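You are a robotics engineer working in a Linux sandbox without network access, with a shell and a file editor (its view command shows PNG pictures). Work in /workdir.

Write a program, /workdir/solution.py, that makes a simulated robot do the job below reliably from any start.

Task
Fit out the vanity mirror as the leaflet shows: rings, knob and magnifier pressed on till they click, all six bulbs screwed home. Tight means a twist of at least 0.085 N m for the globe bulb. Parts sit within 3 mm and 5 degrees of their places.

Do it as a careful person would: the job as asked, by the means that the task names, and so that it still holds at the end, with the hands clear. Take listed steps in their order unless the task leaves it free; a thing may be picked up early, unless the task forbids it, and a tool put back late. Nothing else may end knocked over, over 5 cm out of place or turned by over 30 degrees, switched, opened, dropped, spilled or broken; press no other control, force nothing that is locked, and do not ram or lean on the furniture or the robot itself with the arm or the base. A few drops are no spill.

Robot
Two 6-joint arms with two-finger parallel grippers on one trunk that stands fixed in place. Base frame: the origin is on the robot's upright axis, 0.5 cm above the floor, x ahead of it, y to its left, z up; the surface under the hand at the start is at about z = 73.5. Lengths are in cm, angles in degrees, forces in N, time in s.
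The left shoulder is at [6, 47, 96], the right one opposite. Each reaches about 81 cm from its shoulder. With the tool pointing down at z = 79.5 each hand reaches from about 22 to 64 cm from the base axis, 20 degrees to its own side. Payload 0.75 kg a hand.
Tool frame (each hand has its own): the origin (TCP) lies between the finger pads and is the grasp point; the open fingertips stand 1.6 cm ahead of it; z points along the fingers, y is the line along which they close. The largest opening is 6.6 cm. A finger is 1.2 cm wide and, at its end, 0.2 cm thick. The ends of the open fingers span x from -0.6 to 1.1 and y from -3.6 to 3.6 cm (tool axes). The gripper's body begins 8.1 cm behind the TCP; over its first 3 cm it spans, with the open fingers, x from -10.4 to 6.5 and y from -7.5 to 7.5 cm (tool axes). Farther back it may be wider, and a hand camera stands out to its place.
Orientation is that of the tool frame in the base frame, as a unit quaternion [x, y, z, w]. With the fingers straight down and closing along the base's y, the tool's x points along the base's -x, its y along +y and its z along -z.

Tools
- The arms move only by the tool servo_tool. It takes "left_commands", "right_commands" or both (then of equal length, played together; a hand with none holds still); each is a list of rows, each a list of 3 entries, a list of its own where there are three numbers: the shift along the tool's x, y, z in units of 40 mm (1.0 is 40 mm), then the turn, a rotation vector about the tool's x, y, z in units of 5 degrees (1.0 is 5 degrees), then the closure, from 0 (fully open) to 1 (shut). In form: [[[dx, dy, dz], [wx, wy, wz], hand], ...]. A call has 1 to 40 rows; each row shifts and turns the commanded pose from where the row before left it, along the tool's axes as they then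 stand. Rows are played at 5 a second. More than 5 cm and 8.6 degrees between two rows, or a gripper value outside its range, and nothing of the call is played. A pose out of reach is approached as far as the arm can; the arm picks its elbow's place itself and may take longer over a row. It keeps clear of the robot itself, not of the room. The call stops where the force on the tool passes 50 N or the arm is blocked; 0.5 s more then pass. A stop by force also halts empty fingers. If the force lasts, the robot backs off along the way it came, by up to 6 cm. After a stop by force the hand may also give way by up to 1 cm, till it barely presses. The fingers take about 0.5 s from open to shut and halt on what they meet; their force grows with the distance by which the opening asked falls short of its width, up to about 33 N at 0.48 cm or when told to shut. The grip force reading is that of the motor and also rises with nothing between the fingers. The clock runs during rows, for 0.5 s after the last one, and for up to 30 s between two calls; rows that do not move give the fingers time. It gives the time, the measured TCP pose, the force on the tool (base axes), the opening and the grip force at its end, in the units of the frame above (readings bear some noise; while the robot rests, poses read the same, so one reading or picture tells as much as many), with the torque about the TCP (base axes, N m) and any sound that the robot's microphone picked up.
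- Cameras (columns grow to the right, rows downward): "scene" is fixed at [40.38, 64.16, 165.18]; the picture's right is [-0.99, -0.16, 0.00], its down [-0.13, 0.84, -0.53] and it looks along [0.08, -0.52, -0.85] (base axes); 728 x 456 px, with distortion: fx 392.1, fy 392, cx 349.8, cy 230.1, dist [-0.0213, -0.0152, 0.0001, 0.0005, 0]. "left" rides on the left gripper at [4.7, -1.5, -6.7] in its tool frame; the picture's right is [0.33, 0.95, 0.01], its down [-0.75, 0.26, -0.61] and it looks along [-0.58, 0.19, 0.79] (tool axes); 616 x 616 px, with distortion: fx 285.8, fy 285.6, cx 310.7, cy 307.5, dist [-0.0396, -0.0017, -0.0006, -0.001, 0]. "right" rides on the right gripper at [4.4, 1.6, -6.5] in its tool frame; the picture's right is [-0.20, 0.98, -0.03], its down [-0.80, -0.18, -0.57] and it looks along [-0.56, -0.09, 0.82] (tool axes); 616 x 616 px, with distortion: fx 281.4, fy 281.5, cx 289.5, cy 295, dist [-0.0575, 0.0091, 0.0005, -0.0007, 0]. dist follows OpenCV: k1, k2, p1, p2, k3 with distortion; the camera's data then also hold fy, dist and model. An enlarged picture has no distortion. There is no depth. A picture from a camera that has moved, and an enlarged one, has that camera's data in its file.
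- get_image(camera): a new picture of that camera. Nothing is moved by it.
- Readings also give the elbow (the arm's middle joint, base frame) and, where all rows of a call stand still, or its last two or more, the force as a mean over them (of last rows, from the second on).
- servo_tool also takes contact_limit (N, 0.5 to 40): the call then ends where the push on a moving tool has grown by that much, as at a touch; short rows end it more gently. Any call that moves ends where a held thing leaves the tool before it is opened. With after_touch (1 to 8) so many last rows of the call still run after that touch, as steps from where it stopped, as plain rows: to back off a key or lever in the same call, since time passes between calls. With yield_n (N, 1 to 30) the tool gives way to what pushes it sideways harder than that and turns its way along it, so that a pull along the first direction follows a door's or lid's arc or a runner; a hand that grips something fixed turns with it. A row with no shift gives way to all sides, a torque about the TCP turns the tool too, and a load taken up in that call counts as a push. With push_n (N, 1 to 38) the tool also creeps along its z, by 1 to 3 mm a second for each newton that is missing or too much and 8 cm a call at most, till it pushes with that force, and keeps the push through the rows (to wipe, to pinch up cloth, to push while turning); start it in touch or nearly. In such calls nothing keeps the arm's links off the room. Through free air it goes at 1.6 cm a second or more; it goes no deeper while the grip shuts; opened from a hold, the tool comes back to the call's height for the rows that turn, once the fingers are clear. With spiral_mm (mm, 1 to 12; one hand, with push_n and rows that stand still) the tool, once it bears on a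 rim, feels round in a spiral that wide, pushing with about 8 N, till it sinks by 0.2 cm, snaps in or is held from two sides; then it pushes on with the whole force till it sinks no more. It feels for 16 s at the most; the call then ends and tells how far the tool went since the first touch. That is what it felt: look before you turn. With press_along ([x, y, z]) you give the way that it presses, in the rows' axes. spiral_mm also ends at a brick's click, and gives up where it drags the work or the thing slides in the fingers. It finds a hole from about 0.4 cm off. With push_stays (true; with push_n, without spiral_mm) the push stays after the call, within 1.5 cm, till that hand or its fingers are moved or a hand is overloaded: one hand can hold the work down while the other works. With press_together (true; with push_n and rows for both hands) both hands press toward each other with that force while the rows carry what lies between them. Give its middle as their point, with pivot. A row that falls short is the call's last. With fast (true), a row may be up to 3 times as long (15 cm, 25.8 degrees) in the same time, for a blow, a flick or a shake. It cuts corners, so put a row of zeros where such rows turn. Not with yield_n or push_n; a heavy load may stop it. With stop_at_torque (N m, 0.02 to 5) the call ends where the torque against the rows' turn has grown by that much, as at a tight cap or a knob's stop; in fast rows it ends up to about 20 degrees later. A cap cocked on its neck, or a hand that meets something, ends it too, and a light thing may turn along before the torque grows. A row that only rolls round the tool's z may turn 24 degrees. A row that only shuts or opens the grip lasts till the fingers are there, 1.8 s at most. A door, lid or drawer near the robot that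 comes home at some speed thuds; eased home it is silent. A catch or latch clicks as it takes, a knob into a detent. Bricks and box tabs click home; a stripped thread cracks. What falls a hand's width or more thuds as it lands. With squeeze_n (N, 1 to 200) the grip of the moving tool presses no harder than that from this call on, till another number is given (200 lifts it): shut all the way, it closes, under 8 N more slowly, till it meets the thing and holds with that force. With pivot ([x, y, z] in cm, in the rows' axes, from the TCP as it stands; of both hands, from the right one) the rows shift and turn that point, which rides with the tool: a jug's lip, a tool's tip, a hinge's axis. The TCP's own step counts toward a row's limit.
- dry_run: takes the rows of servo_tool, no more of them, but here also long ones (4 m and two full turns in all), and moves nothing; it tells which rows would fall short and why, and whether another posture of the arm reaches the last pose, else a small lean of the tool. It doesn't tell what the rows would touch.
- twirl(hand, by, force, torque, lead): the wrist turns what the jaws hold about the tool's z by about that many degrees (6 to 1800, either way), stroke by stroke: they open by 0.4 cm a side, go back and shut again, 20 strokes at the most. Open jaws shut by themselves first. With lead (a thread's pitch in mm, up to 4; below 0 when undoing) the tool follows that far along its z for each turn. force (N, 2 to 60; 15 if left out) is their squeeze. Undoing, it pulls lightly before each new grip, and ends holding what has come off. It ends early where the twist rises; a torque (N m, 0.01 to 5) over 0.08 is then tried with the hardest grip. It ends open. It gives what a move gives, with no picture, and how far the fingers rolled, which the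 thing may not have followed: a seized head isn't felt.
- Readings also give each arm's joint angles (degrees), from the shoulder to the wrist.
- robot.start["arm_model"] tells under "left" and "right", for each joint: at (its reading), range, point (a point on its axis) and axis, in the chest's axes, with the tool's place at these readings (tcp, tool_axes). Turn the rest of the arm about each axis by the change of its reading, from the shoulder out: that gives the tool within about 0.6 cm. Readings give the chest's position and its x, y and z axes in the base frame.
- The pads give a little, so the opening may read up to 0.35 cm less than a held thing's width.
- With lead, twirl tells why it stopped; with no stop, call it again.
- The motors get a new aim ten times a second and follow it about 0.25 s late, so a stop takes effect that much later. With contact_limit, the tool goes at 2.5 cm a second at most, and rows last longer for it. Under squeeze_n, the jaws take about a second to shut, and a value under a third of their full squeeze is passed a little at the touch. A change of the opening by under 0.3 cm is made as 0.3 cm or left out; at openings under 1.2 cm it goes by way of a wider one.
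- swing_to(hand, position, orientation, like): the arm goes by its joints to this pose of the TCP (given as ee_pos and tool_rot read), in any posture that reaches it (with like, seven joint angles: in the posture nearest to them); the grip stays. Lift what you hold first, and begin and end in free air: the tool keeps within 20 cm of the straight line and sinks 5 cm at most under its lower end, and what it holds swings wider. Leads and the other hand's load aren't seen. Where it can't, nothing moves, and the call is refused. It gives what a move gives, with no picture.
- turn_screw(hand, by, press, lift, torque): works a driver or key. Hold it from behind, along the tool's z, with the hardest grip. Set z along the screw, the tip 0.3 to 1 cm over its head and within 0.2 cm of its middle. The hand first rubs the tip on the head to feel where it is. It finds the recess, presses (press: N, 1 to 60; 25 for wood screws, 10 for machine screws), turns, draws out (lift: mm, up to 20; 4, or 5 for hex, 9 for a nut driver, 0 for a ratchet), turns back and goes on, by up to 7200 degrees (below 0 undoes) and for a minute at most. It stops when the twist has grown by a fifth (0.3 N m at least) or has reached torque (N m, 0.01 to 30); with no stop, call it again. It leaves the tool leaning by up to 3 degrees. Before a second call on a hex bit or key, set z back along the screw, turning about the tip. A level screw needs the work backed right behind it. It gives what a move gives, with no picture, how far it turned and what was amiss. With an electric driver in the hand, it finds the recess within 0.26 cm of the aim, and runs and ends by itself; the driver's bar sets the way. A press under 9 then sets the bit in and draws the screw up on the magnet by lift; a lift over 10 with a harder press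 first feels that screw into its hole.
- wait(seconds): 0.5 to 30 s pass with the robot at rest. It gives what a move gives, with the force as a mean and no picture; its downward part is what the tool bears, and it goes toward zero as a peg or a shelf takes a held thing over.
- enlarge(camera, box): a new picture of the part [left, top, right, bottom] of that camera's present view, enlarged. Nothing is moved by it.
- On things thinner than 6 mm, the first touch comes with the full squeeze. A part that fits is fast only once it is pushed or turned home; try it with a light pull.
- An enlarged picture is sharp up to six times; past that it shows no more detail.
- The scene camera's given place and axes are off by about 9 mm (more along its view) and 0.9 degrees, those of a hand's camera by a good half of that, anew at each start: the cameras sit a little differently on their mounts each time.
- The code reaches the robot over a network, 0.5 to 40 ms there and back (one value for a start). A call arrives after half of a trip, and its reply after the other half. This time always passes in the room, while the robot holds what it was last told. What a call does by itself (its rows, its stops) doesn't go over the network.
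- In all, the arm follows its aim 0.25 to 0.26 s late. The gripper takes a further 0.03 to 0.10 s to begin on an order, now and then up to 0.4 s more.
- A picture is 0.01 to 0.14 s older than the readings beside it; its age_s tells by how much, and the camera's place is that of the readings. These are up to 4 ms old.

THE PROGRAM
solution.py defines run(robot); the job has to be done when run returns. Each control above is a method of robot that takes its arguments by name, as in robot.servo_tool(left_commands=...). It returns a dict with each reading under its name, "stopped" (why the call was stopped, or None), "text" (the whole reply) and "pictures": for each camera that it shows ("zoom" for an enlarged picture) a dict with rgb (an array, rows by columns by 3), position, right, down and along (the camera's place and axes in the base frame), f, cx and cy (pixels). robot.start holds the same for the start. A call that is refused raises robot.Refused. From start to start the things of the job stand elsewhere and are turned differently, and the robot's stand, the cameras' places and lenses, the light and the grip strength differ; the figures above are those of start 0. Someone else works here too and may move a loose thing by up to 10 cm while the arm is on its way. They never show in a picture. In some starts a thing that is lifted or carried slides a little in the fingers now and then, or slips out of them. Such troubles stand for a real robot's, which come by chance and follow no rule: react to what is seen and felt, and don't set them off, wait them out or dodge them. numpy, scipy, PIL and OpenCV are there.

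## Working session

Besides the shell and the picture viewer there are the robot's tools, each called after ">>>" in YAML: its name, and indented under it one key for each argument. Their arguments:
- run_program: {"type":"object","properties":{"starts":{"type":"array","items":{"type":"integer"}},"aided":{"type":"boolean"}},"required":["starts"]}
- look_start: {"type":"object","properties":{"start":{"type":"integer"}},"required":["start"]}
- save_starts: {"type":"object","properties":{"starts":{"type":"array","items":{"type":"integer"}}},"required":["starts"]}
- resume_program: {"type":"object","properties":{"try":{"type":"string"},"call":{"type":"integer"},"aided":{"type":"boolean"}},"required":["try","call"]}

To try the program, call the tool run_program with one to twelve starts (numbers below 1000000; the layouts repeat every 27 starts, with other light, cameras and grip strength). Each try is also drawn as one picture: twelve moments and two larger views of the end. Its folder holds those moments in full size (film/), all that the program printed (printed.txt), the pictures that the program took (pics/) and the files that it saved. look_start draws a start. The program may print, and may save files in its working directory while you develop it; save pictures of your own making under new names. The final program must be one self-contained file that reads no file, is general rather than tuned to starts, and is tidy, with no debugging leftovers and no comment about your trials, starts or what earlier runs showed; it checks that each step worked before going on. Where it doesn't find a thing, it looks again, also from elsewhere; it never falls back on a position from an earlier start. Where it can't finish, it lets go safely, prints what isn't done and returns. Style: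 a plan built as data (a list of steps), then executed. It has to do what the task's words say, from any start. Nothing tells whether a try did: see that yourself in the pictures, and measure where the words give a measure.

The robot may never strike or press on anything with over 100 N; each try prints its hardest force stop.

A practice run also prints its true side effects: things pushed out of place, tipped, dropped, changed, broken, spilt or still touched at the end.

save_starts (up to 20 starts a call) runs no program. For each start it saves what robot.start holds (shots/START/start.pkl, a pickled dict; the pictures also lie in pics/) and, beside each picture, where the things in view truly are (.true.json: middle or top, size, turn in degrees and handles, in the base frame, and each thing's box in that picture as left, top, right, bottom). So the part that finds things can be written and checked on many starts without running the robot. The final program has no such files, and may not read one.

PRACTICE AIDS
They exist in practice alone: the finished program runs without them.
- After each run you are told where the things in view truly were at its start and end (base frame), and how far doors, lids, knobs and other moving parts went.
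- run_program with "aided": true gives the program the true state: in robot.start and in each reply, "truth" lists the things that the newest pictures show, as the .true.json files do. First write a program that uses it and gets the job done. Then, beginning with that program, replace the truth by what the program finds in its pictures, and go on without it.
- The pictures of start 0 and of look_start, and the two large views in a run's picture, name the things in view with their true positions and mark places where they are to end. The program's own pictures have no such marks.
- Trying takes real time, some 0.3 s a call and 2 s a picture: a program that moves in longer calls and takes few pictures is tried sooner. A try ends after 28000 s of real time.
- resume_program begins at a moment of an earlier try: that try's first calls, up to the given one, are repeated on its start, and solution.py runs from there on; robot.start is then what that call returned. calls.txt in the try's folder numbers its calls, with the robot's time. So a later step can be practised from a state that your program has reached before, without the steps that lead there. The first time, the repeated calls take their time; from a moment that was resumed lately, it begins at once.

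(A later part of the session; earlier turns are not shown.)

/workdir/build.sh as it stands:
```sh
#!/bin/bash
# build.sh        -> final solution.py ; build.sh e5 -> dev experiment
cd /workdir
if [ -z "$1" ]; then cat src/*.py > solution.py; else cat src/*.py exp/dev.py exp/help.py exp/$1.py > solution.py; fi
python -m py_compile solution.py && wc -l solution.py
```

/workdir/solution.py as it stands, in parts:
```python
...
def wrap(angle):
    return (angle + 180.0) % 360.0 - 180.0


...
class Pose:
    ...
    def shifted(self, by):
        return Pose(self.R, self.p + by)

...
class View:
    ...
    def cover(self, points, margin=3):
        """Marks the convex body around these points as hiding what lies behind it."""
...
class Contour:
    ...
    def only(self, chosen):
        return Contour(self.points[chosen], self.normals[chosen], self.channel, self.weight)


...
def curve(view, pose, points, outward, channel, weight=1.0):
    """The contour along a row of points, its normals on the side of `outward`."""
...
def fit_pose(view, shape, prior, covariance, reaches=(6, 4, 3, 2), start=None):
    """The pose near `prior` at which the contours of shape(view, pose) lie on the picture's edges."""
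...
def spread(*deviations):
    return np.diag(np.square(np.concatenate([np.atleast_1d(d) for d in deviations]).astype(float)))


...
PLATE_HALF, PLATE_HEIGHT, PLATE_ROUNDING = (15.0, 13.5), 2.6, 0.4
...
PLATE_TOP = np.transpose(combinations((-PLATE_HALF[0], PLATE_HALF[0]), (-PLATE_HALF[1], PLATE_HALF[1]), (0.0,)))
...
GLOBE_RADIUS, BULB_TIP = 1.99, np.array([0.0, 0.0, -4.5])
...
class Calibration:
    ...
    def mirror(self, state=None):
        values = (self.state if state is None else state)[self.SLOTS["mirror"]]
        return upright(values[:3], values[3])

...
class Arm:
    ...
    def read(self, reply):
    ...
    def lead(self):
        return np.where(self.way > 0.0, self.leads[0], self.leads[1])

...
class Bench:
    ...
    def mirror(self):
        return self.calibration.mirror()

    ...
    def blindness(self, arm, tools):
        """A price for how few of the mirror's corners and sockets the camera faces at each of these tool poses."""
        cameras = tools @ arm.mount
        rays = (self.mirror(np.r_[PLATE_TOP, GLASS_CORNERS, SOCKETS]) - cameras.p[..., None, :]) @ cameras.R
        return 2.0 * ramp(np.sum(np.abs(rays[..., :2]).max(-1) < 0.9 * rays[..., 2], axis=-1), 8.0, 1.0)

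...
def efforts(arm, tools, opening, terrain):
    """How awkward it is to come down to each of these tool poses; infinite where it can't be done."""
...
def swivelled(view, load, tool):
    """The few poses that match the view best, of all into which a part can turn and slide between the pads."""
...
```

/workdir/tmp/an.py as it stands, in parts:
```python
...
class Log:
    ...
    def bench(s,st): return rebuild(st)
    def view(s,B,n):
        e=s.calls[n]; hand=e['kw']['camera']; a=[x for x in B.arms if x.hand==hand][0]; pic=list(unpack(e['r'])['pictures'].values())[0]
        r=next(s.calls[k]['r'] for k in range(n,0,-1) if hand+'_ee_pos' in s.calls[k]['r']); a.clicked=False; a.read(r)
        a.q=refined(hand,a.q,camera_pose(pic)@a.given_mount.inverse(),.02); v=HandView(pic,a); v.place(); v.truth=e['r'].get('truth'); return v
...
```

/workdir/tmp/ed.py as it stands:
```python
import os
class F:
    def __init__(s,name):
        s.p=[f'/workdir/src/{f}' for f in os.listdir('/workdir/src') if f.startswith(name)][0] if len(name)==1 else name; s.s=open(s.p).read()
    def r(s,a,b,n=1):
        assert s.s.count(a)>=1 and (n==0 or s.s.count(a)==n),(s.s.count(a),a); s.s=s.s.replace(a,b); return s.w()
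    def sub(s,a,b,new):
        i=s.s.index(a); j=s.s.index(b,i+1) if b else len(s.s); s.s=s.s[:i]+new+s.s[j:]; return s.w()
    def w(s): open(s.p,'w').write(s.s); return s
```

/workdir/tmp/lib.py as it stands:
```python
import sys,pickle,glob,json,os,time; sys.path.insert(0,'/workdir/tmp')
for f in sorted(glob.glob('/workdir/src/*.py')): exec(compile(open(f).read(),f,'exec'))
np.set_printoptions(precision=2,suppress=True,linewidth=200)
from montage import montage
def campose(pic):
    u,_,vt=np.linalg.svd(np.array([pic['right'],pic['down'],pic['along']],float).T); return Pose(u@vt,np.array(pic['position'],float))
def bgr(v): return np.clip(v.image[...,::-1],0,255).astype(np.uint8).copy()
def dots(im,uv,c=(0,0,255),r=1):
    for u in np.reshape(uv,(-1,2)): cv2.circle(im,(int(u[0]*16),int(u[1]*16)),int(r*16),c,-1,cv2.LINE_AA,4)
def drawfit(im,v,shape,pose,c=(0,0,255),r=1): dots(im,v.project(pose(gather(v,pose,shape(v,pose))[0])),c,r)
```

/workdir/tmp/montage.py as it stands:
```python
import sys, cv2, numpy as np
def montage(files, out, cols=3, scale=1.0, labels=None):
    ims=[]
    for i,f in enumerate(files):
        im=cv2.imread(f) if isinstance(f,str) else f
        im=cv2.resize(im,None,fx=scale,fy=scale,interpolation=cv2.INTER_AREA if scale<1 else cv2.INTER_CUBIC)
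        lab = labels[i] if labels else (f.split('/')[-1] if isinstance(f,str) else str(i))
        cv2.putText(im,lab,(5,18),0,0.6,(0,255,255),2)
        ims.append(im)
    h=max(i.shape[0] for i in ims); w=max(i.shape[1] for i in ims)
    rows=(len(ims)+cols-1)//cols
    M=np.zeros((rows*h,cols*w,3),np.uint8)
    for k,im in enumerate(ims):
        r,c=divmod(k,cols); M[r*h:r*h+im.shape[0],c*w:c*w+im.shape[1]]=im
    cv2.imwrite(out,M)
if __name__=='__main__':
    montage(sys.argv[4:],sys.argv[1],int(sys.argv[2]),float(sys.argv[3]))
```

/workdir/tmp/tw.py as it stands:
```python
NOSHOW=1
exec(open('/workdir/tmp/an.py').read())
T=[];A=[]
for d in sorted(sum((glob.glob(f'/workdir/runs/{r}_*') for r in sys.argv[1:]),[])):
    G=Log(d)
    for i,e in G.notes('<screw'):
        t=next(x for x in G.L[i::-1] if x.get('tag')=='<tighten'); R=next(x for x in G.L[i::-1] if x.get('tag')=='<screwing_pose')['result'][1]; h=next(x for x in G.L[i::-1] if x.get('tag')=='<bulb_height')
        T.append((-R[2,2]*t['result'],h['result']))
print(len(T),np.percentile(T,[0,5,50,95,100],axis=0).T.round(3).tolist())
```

```bash
cd /workdir; cat > tmp/x.py <<'E'
exec(open('/workdir/tmp/ed.py').read())
e=F('e')
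e.r('''        if free:
            slid = self.way * (self.q - start) > 0.3
            self.leads += slid * (self.command - self.q - self.lead()) * np.where(self.way == [[1.0], [-1.0]], 0.6, 0.2)
''','''        if free and len(path) < 10:
            slid = (self.way * (self.q - start) > 0.3) & (self.way == [[1.0], [-1.0]])
            self.leads += 0.17 * slid * (self.command - self.q - self.lead())
''')
e.r('''unstopped. In free air it
        learns the leads."""''','''unstopped. On short ways
        through free air it learns the leads."""''')
e.r("leads it by as much as it was last found to need","leads it by as much as it has been found to need")
g=F('g')
g.r("        self.evidence = evidence  # DEV\n","").r("            self.loose[-1].ev = evidence[kind][cell]  # DEV\n","")
g.r('''            for points in [self.mirror(np.r_[PLATE_TOP, PLATE_TOP - Z * PLATE_HEIGHT])]:
                view.cover(points, 5)
''','''            view.cover(self.mirror(np.r_[PLATE_TOP, PLATE_TOP - Z * PLATE_HEIGHT]), 5)
''')
j=F('j')
j.r('''tells whether it worked."""''','''tells whether it worked. A picture that can't be made sense of is a setback, too."""''')
j.r("except (Trouble, robot.Refused) as trouble:","except (Trouble, robot.Refused, ValueError, IndexError, cv2.error) as trouble:")
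E
python tmp/x.py; ./build.sh
python - <<'E'
import ast,re
s=open('/workdir/solution.py').read(); t=ast.parse(s)
names=set()
for n in ast.walk(t):
    if isinstance(n,(ast.FunctionDef,ast.ClassDef)): names.add(n.name)
    elif isinstance(n,ast.Name) and isinstance(n.ctx,ast.Store): names.add(n.id)
    elif isinstance(n,ast.Attribute) and isinstance(n.ctx,ast.Store): names.add(n.attr)
    elif isinstance(n,ast.alias): names.add(n.asname or n.name)
    elif isinstance(n,ast.arg): names.add(n.arg)
print([n for n in names if len(re.findall(r'\b'+n+r'\b',s))<2], max(map(len,s.splitlines())), sum(len(l)>125 for l in s.splitlines()))
for f in ast.walk(t):
    if isinstance(f,ast.FunctionDef):
        st={n.id for n in ast.walk(f) if isinstance(n,ast.Name) and isinstance(n.ctx,ast.Store)}|{a.arg for a in f.args.args}; ld={n.id for n in ast.walk(f) if isinstance(n,ast.Name) and isinstance(n.ctx,ast.Load)}
        if st-ld-{'_','self'}: print(f.name,st-ld-{'_','self'})
E
grep -n -i "truth\|open(\|pickle\|debug\|trial\|\bruns\b\|start [0-9]" solution.py; sed -n 1,32p solution.py; awk 'length>125{print NR": "$0}' solution.py
```

```text
2104 solution.py
['__getitem__', 'BULB_TIP', 'wrap', '__call__', '__matmul__'] 139 4
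greenish {'yellow'}
golden {'light'}
shaded {'yellow', 'green'}
glassy {'light'}
377:        def misses(trial):
378:            return np.sum((view.project(prior.nudged(trial)(points)) - edges) * normals, axis=1)
1964:        """Runs a bulb down with a light grip, looking between rounds how far it has sunk, and ends when it
2077:    """Runs an action and tells whether it worked. A picture that can't be made sense of is a setback, too."""
"""Fits out the vanity mirror: knob and magnifier, six trim rings, six bulbs.

Lengths are in cm, angles in degrees, forces in N. The hand cameras follow the mirror's edges to learn how
far each arm truly is from its readings, and every part is measured in the fingers before it is put on.
"""
import copy
import math
from dataclasses import dataclass, replace

import cv2
import numpy as np
from scipy.spatial.transform import Rotation

# ---------------------------------------------------------------- geometry

SIDE = {"left": -1.0, "right": 1.0}
UPPER_ARM, ELBOW_OFFSET, FOREARM, HAND = 30.585, 11.227, 30.0, 19.97
TOOL_AXES = np.array([[0.0, 0.0, 1.0], [0.0, 1.0, 0.0], [-1.0, 0.0, 0.0]])
X, Y, Z = np.eye(3)


class Trouble(Exception):
    """A step did not work as planned."""


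def norm(v):
    return float(np.linalg.norm(v))


def unit(v):
    return np.asarray(v, float) / max(norm(v), 1e-9)

301:     return [c.only(c.points @ eye >= facing * radius) for c in curve(view, pose, points, points * [1, 1, 0], channel, weight)]
1558:         costs[fitting] = efforts(arm, tools, self.kind.opening, self.terrain) + self.bench.blindness(arm, tools.shifted(3.0 * Z))
1801:             fits = [fit_pose(view, kind.raised_contours, start, 4.0 * doubt, (8, 5, 3, 2, 2)) for start in swivelled(view, arm.load, tool)]
1911:         step.askew = fit_pose(view, step.kind.raised_contours, seated, spread([0.1] * 3, [1.0] * 3), (4, 3, 2, 2)).support < 0.48
```

```bash
cd /workdir && ls && cat build.sh && wc -l src/* solution.py && grep -n "BULB_TIP\|def wrap\|wrap(" solution.py; awk 'length>125 {print FILENAME": "FNR": "length}' solution.py
```

```text
__pycache__
bak
build.sh
exp
pics
runs
shots
solution.py
src
start0
tmp
#!/bin/bash
# build.sh        -> final solution.py ; build.sh e5 -> dev experiment
cd /workdir
if [ -z "$1" ]; then cat src/*.py > solution.py; else cat src/*.py exp/dev.py exp/help.py exp/$1.py > solution.py; fi
python -m py_compile solution.py && wc -l solution.py
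   172 src/a_base.py
   220 src/b_vision.py
   148 src/c_shapes.py
    84 src/d_calibration.py
   262 src/e_arm.py
   239 src/f_search.py
   352 src/g_bench.py
   177 src/h_routes.py
   419 src/i_fitter.py
    31 src/j_run.py
  2104 solution.py
  4208 total
46:def wrap(angle):
490:GLOBE_RADIUS, BULB_TIP = 1.99, np.array([0.0, 0.0, -4.5])
solution.py: 301: 126
solution.py: 1558: 129
solution.py: 1801: 139
solution.py: 1911: 129
```

```bash
cd /workdir && cat tmp/ed.py
```

```text
import os
class F:
    def __init__(s,name):
        s.p=[f'/workdir/src/{f}' for f in os.listdir('/workdir/src') if f.startswith(name)][0] if len(name)==1 else name; s.s=open(s.p).read()
    def r(s,a,b,n=1):
        assert s.s.count(a)>=1 and (n==0 or s.s.count(a)==n),(s.s.count(a),a); s.s=s.s.replace(a,b); return s.w()
    def sub(s,a,b,new):
        i=s.s.index(a); j=s.s.index(b,i+1) if b else len(s.s); s.s=s.s[:i]+new+s.s[j:]; return s.w()
    def w(s): open(s.p,'w').write(s.s); return s
```

```bash
cd /workdir && sed -n 1,420p solution.py
```

```text
"""Fits out the vanity mirror: knob and magnifier, six trim rings, six bulbs.

Lengths are in cm, angles in degrees, forces in N. The hand cameras follow the mirror's edges to learn how
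far each arm truly is from its readings, and every part is measured in the fingers before it is put on.
"""
import copy
import math
from dataclasses import dataclass, replace

import cv2
import numpy as np
from scipy.spatial.transform import Rotation

# ---------------------------------------------------------------- geometry

SIDE = {"left": -1.0, "right": 1.0}
UPPER_ARM, ELBOW_OFFSET, FOREARM, HAND = 30.585, 11.227, 30.0, 19.97
TOOL_AXES = np.array([[0.0, 0.0, 1.0], [0.0, 1.0, 0.0], [-1.0, 0.0, 0.0]])
X, Y, Z = np.eye(3)


class Trouble(Exception):
    """A step did not work as planned."""


def norm(v):
    return float(np.linalg.norm(v))


def unit(v):
    return np.asarray(v, float) / max(norm(v), 1e-9)


def units(vectors):
    return vectors / (np.linalg.norm(vectors, axis=-1, keepdims=True) + 1e-9)


def flat(v):
    return np.array([v[0], v[1], 0.0])


def heading(v):
    return math.degrees(math.atan2(v[1], v[0]))


def wrap(angle):
    return (angle + 180.0) % 360.0 - 180.0


def ramp(values, low, high):
    return np.clip((values - low) / (high - low), 0.0, 1.0)


def combinations(*ranges):
    return [values.ravel().astype(float) for values in np.meshgrid(*ranges, indexing="ij")]


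def angle_between(a, b):
    return math.degrees(math.acos(np.clip(unit(a) @ unit(b), -1.0, 1.0)))


def turn(vector):
    """Rotation matrix of a rotation vector in degrees."""
    return cv2.Rodrigues(np.radians(np.asarray(vector, float)))[0]


def spin(axis, angles):
    """Rotation matrices about one axis, for an angle or an array of them."""
    cross, angles = np.cross(np.eye(3), axis), np.radians(angles)[..., None, None]
    return np.eye(3) + np.sin(angles) * cross + (1.0 - np.cos(angles)) * (cross @ cross)


def turn_of(matrix):
    return Rotation.from_matrix(matrix).as_rotvec(degrees=True)


def turn_between(a, b):
    return turn(unit(np.cross(a, b)) * angle_between(a, b))


@dataclass
class Pose:
    """A rotation and a position, or equally shaped arrays of them."""
    R: np.ndarray
    p: np.ndarray

    def __matmul__(self, other):
        return Pose(self.R @ other.R, (self.R @ other.p[..., None])[..., 0] + self.p)

    def __call__(self, points):
        points = np.asarray(points, float)
        return points @ self.R.swapaxes(-1, -2) + (self.p if points.ndim == 1 else self.p[..., None, :])

    def __getitem__(self, index):
        return Pose(self.R[index], self.p[index])

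    def inverse(self):
        return Pose(self.R.T, -self.R.T @ self.p)

    def shifted(self, by):
        return Pose(self.R, self.p + by)

    def nudged(self, step):
        """Shifted by step[:3] and turned about its own origin by step[3:]."""
        return Pose(turn(step[3:]) @ self.R, self.p + step[:3])

    def step_to(self, other):
        return np.r_[other.p - self.p, turn_of(other.R @ self.R.T)]


def upright(position, yaw=0.0):
    rotation = spin(Z, yaw)
    return Pose(rotation, position + np.zeros(rotation.shape[:-1]))


def shoulder(hand):
    return np.array([6.0, -47.0 * SIDE[hand], 96.0])


def links(hand, q):
    """Tool pose, and a point on and the direction of each joint's axis."""
    s, root = SIDE[hand], shoulder(hand)
    waist = turn(Z * s * q[0])
    elbow = root + waist @ turn(Y * (q[1] + ELBOW_OFFSET)) @ (Z * UPPER_ARM)
    forearm = waist @ turn(Y * (q[1] + q[2] - 90.0))
    wrist = elbow + forearm[:, 0] * FOREARM
    rolled = forearm @ turn(X * s * q[3])
    flange = rolled @ turn(Y * q[4]) @ turn(X * s * q[5])
    points = np.array([root, root, elbow, wrist, wrist, wrist])
    axes = np.array([s * Z, waist[:, 1], waist[:, 1], s * forearm[:, 0], rolled[:, 1], s * flange[:, 0]])
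    return Pose(flange @ TOOL_AXES, wrist + flange[:, 0] * HAND), points, axes


def forward(hand, q):
    return links(hand, q)[0]


def jacobian(hand, q):
    """Tool shift and turn for one degree of each joint."""
    tool, points, axes = links(hand, q)
    return np.c_[np.radians(np.cross(axes, tool.p - points)), axes].T


def inverse(hand, tool):
    """Joint angles of tool poses, with the wrist bent the positive way; NaN where out of reach."""
    s = SIDE[hand]
    wrist = tool.p - tool.R[..., 2] * HAND - shoulder(hand)
    span = np.linalg.norm(wrist, axis=-1)
    span = np.where((span > 12.0) & (span < UPPER_ARM + FOREARM - 0.02), span, np.nan)
    waist, rise = np.arctan2(wrist[..., 1], wrist[..., 0]), np.arcsin(wrist[..., 2] / span)
    upper = np.arccos((UPPER_ARM ** 2 + span ** 2 - FOREARM ** 2) / (2 * UPPER_ARM * span))
    fore = np.arccos((FOREARM ** 2 + span ** 2 - UPPER_ARM ** 2) / (2 * FOREARM * span))
    lift, pitch = np.pi / 2 - rise - upper - np.radians(ELBOW_OFFSET), fore - rise
    rest = spin(Y, -np.degrees(pitch)) @ spin(Z, -np.degrees(waist)) @ tool.R @ TOOL_AXES.T
    bend = np.arccos(np.clip(rest[..., 0, 0], -1.0, 1.0))
    roll, twist = np.arctan2(rest[..., 1, 0], -rest[..., 2, 0]), np.arctan2(rest[..., 0, 1], rest[..., 0, 2])
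    return np.degrees(np.stack([s * waist, lift, pitch + np.pi / 2 - lift, s * roll, bend, s * twist], -1))


def leaning(position, toward, lean, roll=0.0):
    """A tool pose that points down and by `lean` toward the heading `toward`. With no roll about its z
    the fingers close level and the camera is on the under side."""
    rotation = spin(Z, toward) @ spin(Y, 90.0 - lean) @ TOOL_AXES @ spin(Z, roll)
    return Pose(rotation, position + np.zeros(rotation.shape[:-1]))


def outward(hand, position):
    return heading(np.asarray(position) - shoulder(hand))


def radius(hand, position):
    return norm(flat(np.asarray(position) - shoulder(hand)))


# ---------------------------------------------------------------- pictures and edge fitting

GREY = np.array([0.33, 0.34, 0.33])
RED, GREEN, BLUE = np.eye(3)
ANY_CHANGE = np.zeros(3)


class View:
    """A picture with its lens and the pose of its camera."""

    def __init__(self, picture, pose=None):
        self.pose = pose
        self.image = cv2.GaussianBlur(np.asarray(picture["rgb"], np.float32), (0, 0), 0.7)
        self.size = np.array(self.image.shape[1::-1])
        self.focal = np.array([picture["f"], picture.get("fy", picture["f"])], float)
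        self.centre = np.array([picture["cx"], picture["cy"]], float)
        self.dist = np.array(picture.get("dist", np.zeros(5)), float)
        self.covered = np.zeros(self.image.shape[:2], np.uint8)

    def depth(self, points):
        return (np.asarray(points) - self.pose.p) @ self.pose.R[:, 2]

    def project(self, points):
        local = (np.asarray(points, float) - self.pose.p) @ self.pose.R
        xy = local[..., :2] / np.maximum(local[..., 2:], 1e-2)
        x, y = xy[..., 0], xy[..., 1]
        r2 = np.minimum(x * x + y * y, 3.5)
        k1, k2, p1, p2, k3 = self.dist
        radial = 1.0 + r2 * (k1 + r2 * (k2 + r2 * k3))
        cx, cy = np.clip(x, -2.0, 2.0), np.clip(y, -2.0, 2.0)
        bent = np.stack([x * radial + 2 * p1 * cx * cy + p2 * (r2 + 2 * cx * cx),
                         y * radial + 2 * p2 * cx * cy + p1 * (r2 + 2 * cy * cy)], -1)
        return np.clip(bent * self.focal + self.centre, -2e4, 2e4)

    def pixels_per_cm(self, point):
        return self.focal[0] / max(self.depth(point), 1.0)

    def sample(self, uv, image=None):
        uv = np.asarray(uv, np.float32)
        image = self.image if image is None else image
        count = uv.size // 2
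        grid = np.zeros((count // 1000 + 1, 1000, 2), np.float32)
        grid.reshape(-1, 2)[:count] = uv.reshape(-1, 2)
        values = cv2.remap(image, grid, None, cv2.INTER_LINEAR, borderMode=cv2.BORDER_REPLICATE)
        return values.reshape(-1, *image.shape[2:])[:count].reshape(uv.shape[:-1] + image.shape[2:])

    def shows(self, uv):
        """Which pixels lie in the picture and are not marked as covered."""
        inside = np.all((uv > 4.0) & (uv < self.size - 5.0), axis=-1)
        return inside & (self.sample(uv, self.covered) == 0)

    def cover(self, points, margin=3):
        """Marks the convex body around these points as hiding what lies behind it."""
        points = np.asarray(points)
        points = points[self.depth(points) > 0.3]
        if len(points) >= 3:
            hull = cv2.convexHull(np.round(self.project(points)).astype(np.int32))
            cv2.fillConvexPoly(self.covered, hull, 255)
            cv2.polylines(self.covered, [hull], True, 255, 2 * margin + 1)


@dataclass
class Contour:
    """Points of a body's edge with their normals in the picture. Along the normal the mix of colours
    `channel` rises; with ANY_CHANGE the colour only has to differ."""
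    points: np.ndarray
    normals: np.ndarray
    channel: np.ndarray
    weight: float = 1.0

    def only(self, chosen):
        return Contour(self.points[chosen], self.normals[chosen], self.channel, self.weight)


def circle(radius, height, count=48):
    angles = np.linspace(0.0, 2.0 * np.pi, count, endpoint=False)
    return np.c_[radius * np.cos(angles), radius * np.sin(angles), np.full(count, height)]


def lathe(*profile, count=48):
    return np.concatenate([circle(radius, height, count) for radius, height in profile])


def segment(start, end, count):
    return np.asarray(start) + np.linspace(0.0, 1.0, count)[:, None] * (np.asarray(end) - start)


def outline(view, pose, points, channel, weight=1.0):
    """The contour around the convex hull of these points, as the view sees it."""
    world = pose(points)
    uv = view.project(world)
    if view.depth(world).min() < 1.0 or np.any(uv.max(0) < 0) or np.any(uv.min(0) > view.size):
        return []
    hull = cv2.convexHull(uv.astype(np.float32), returnPoints=False)[:, 0]
    after = np.roll(hull, -1)
    sides = uv[after] - uv[hull]
    lengths = np.linalg.norm(sides, axis=1) + 1e-9
    ends = np.cumsum(lengths)
    count = int(np.clip(ends[-1] / 4.0, 16, 72))
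    along = (np.arange(count) + 0.5) * ends[-1] / count
    k = np.searchsorted(ends, along)
    share = ((ends[k] - along) / lengths[k])[:, None]
    chosen = points[hull[k]] * share + points[after[k]] * (1.0 - share)
    normals = np.c_[sides[k, 1], -sides[k, 0]] / lengths[k, None]
    normals *= np.sign(np.sum(normals * (uv[hull[k]] - uv.mean(0))))
    return [Contour(chosen, normals, channel, weight)]


def curve(view, pose, points, outward, channel, weight=1.0):
    """The contour along a row of points, its normals on the side of `outward`."""
    world = pose(points)
    uv = view.project(world)
    tangent = np.gradient(uv, axis=0)
    normals = np.c_[tangent[:, 1], -tangent[:, 0]]
    normals /= np.linalg.norm(normals, axis=1, keepdims=True) + 1e-9
    beside = view.project(pose(points + 0.05 * np.asarray(outward))) - uv
    normals *= np.sign(np.sum(normals * beside, axis=1))[:, None]
    ahead = view.depth(world) > 1.0
    return [Contour(points[ahead], normals[ahead], channel, weight)]


def rim(view, pose, radius, height, channel, weight=1.0, facing=-1.0):
    """The contour of a circle about the body's axis; only where it is turned to the eye by over `facing`."""
    points = circle(radius, height, 40)
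    points = np.r_[points[-1:], points, points[:1]]
    eye = unit(flat(pose.inverse()(view.pose.p)))
    return [c.only(c.points @ eye >= facing * radius) for c in curve(view, pose, points, points * [1, 1, 0], channel, weight)]


def gather(view, pose, contours):
    """Joins contours into arrays, leaving out the points that the view does not show."""
    contours = contours or [Contour(np.zeros((0, 3)), np.zeros((0, 2)), GREY)]
    counts = [len(c.points) for c in contours]
    columns = [np.concatenate([c.points for c in contours]), np.concatenate([c.normals for c in contours])]
    columns += [np.repeat([getattr(c, name) for c in contours], counts, axis=0) for name in ("channel", "weight")]
    shown = view.shows(view.project(pose(columns[0])))
    return [column[shown] for column in columns]


def rise_of(steps, channel):
    """How much each step of colour counts as the edge that its channel asks for."""
    return np.where(channel.any(-1), np.sum(steps * channel, -1), 0.58 * np.linalg.norm(steps, axis=-1))


def find_edges(view, uv, normals, channel, reach):
    """For each point, how far along its normal the best edge lies, and whether there is one."""
    offsets = np.arange(-reach - 1.0, reach + 1.01, 0.5)
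    colours = view.sample(uv[:, None] + offsets[:, None] * normals[:, None])
    rise = rise_of(colours[:, 2:] - colours[:, :-2], channel[:, None])
    offsets = offsets[1:-1]
    peak = (rise[:, 1:-1] >= rise[:, :-2]) & (rise[:, 1:-1] >= rise[:, 2:])
    merit = np.sqrt(np.maximum(rise[:, 1:-1], 0.0)) * peak * np.exp(-0.5 * (offsets[1:-1] / reach) ** 2)
    k, rows = merit.argmax(1) + 1, np.arange(len(uv))
    before, top, after = rise[rows, k - 1], rise[rows, k], rise[rows, k + 1]
    fine = np.clip((before - after) / np.minimum(before - 2.0 * top + after, -1e-6), -1.0, 1.0)
    return offsets[k] + 0.25 * fine, (top > 2.5) & peak[rows, k - 1]


def contrast(view, shape, pose, shifts, gap=2.0):
    """How well the shape's contours match the picture, for each of many small shifts of its pose."""
    points, normals, channel, weight = gather(view, pose, shape(view, pose))
    if len(points) < 8:
        return np.zeros(len(shifts))
    keep = np.linspace(0, len(points) - 1, min(len(points), 160)).astype(int)
    uv = view.project(pose(points[keep])[None] + shifts[:, None])
    step = view.sample(uv + gap * normals[keep]) - view.sample(uv - gap * normals[keep])
    rise = rise_of(step, channel[keep]) * np.where(channel[keep].any(-1), 1.0, 0.5)
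    return (np.tanh(rise / 25.0) * view.shows(uv)) @ weight[keep] / weight[keep].sum()


def best_shift(view, shape, pose, axes, span, gap=2.0, depths=(0.0,)):
    """The pose, shifted along two axes by up to `span` and along the view by one of `depths`, where the
    contours match best."""
    scale = view.pixels_per_cm(pose.p)
    marks = np.linspace(-span, span, 2 * int(np.clip(span * scale / gap, 1, 16)) + 1)
    shifts = np.stack(np.meshgrid(marks, marks), -1).reshape(-1, 2) @ np.asarray(axes)
    shifts = np.concatenate([shifts + depth * unit(pose.p - view.pose.p) for depth in depths])
    gap = max(gap, (marks[1] - marks[0]) * scale)
    return pose.shifted(shifts[contrast(view, shape, pose, shifts, gap).argmax()])


@dataclass
class Fit:
    pose: Pose
    covariance: np.ndarray
    support: float
    matches: int


def fit_pose(view, shape, prior, covariance, reaches=(6, 4, 3, 2), start=None):
    """The pose near `prior` at which the contours of shape(view, pose) lie on the picture's edges."""
    stiffness = np.linalg.inv(covariance)
    step = np.zeros(6) if start is None else prior.step_to(start)
    for reach in reaches:
        pose = prior.nudged(step)
        points, normals, channel, weight = gather(view, pose, shape(view, pose))
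        if len(points) < 8:
            return Fit(prior, covariance, 0.0, 0)
        uv = view.project(pose(points))
        offsets, found = find_edges(view, uv, normals, channel, reach)
        edges = uv + offsets[:, None] * normals

        def misses(trial):
            return np.sum((view.project(prior.nudged(trial)(points)) - edges) * normals, axis=1)

        slopes = np.array([misses(step + 1e-3 * e) - misses(step) for e in np.eye(6)]).T * 1e3
        for scale in (0.5 * reach, 0.35 * reach, 0.25 * reach):
            miss = misses(step)
            trust = found * weight / 0.8 ** 2 / (1.0 + (miss / scale) ** 2) ** 2
            information = slopes.T @ (slopes * trust[:, None]) + stiffness
            step = step - np.linalg.solve(information, slopes.T @ (trust * miss) + stiffness @ step)
    on_edge = found & (np.abs(misses(step)) < 0.5 * reaches[-1])
    support = float(on_edge @ weight / weight.sum())
    return Fit(prior.nudged(step), np.linalg.inv(information), support, int(on_edge.sum()))


def spread(*deviations):
    return np.diag(np.square(np.concatenate([np.atleast_1d(d) for d in deviations]).astype(float)))


# ---------------------------------------------------------------- shapes

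FULL_OPENING, TIP_AHEAD = 6.6, 1.6

# The mirror's frame lies in the middle of its top face; the pegs are on the side of negative y.
PLATE_HALF, PLATE_HEIGHT, PLATE_ROUNDING = (15.0, 13.5), 2.6, 0.4
SOCKETS = [np.array([x, y, 0.0]) for x in (-11.6, 11.6) for y in (-8.0, 0.5, 9.0)]
SOCKET_RADIUS, SOCKET_HEIGHT = 1.0, 1.6
THICK_PEG, THIN_PEG, PEG_HEIGHT = np.array([-3.5, -10.0, 0.0]), np.array([4.0, -10.0, 0.0]), 1.0
SOCKET_BODY = lathe((SOCKET_RADIUS, 0.0), (SOCKET_RADIUS, SOCKET_HEIGHT))
PLATE_TOP = np.transpose(combinations((-PLATE_HALF[0], PLATE_HALF[0]), (-PLATE_HALF[1], PLATE_HALF[1]), (0.0,)))
GLASS_CORNERS = np.array([[-8.3, -6.4, 0.0], [8.3, -6.4, 0.0], [8.3, 12.2, 0.0], [-8.3, 12.2, 0.0]])


def finger_corners(sign, opening):
    """The two corners of a fingertip, and the way their edges run for each cm toward the wrist."""
    face = sign * opening / 2.0
    near, far = np.array([0.945, face + sign * 0.02, TIP_AHEAD]), np.array([-0.095, face, TIP_AHEAD])
    return near, far, np.array([0.192, sign * 0.46, -1.0]), np.array([-0.341, sign * 0.09, -1.0])


def open_fingers(view, tool):
    contours = []
    for sign in (-1.0, 1.0):
        near, far, near_edge, far_edge = finger_corners(sign, FULL_OPENING)
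        inside = np.array([0.0, sign * 3.9, 0.5])
```

```bash
cd /workdir && for n in 301 1558 1801 1911; do sed -n "$((n-1)),$((n+1))p" solution.py; echo ---; done; sed -n 486,494p solution.py
```

```text
    eye = unit(flat(pose.inverse()(view.pose.p)))
    return [c.only(c.points @ eye >= facing * radius) for c in curve(view, pose, points, points * [1, 1, 0], channel, weight)]

---
        costs, tools = np.full((len(base), len(YAWS)), np.inf), self.seats @ holds[fitting][:, None]
        costs[fitting] = efforts(arm, tools, self.kind.opening, self.terrain) + self.bench.blindness(arm, tools.shifted(3.0 * Z))
        return np.clip(np.roll(costs, 1, axis=1) - 1.5, costs, costs + 2.5) if self.kind is BULB else costs
---
        if fit.support < 0.72:
            fits = [fit_pose(view, kind.raised_contours, start, 4.0 * doubt, (8, 5, 3, 2, 2)) for start in swivelled(view, arm.load, tool)]
            fit = max([fit] + [other for other in fits if other.support > max(fit.support + 0.12, 0.7)
---
        seated = self.mirror @ upright(step.seat + Z * step.kind.resting)
        step.askew = fit_pose(view, step.kind.raised_contours, seated, spread([0.1] * 3, [1.0] * 3), (4, 3, 2, 2)).support < 0.48
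        if step.askew:
---
    return wall + top + rim(view, pose, 2.46, 1.5, ANY_CHANGE)


# A bulb's frame lies in the middle of its globe, with the thread along negative z.
GLOBE_RADIUS, BULB_TIP = 1.99, np.array([0.0, 0.0, -4.5])
NECK, THREAD = lathe((1.12, -1.65), (0.85, -2.6)), lathe((0.67, -2.6), (0.67, -4.1), (0.3, -4.5))
GLOBE = lathe(*((GLOBE_RADIUS * math.cos(a), GLOBE_RADIUS * math.sin(a)) for a in np.linspace(-1.3, 1.3, 7)), count=24)
```

```bash
cd /workdir && cp -r src bak/src_ctx9b && python - <<'E'
exec(open('/workdir/tmp/ed.py').read())
F('a').r('''def wrap(angle):
    return (angle + 180.0) % 360.0 - 180.0


''','')
F('c').r('GLOBE_RADIUS, BULB_TIP = 1.99, np.array([0.0, 0.0, -4.5])','GLOBE_RADIUS = 1.99')
F('b').r('''    return [c.only(c.points @ eye >= facing * radius) for c in curve(view, pose, points, points * [1, 1, 0], channel, weight)]
''','''    whole = curve(view, pose, points, points * [1, 1, 0], channel, weight)
    return [c.only(c.points @ eye >= facing * radius) for c in whole]
''')
F('h').r('''        costs[fitting] = efforts(arm, tools, self.kind.opening, self.terrain) + self.bench.blindness(arm, tools.shifted(3.0 * Z))
''','''        blindness = self.bench.blindness(arm, tools.shifted(3.0 * Z))
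        costs[fitting] = efforts(arm, tools, self.kind.opening, self.terrain) + blindness
''')
F('i').r('''            fits = [fit_pose(view, kind.raised_contours, start, 4.0 * doubt, (8, 5, 3, 2, 2)) for start in swivelled(view, arm.load, tool)]
''','''            starts = swivelled(view, arm.load, tool)
            fits = [fit_pose(view, kind.raised_contours, start, 4.0 * doubt, (8, 5, 3, 2, 2)) for start in starts]
''')
F('i').r('''        step.askew = fit_pose(view, step.kind.raised_contours, seated, spread([0.1] * 3, [1.0] * 3), (4, 3, 2, 2)).support < 0.48
''','''        fit = fit_pose(view, step.kind.raised_contours, seated, spread([0.1] * 3, [1.0] * 3), (4, 3, 2, 2))
        step.askew = fit.support < 0.48
''')
E
./build.sh; awk 'length>120 {print FILENAME": "FNR": "length}' solution.py; python -m pyflakes solution.py 2>&1 | head; grep -n "wrap" exp/*.py tmp/lib.py | head
```

```text
2104 solution.py
solution.py: 472: 124
solution.py: 1019: 125
solution.py: 1291: 124
solution.py: 1382: 122
solution.py: 1394: 123
solution.py: 1588: 124
solution.py: 1721: 123
solution.py: 1944: 123
solution.py: 1945: 122
solution.py: 1948: 125
solution.py: 1985: 124
python3.13: No module named pyflakes
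```

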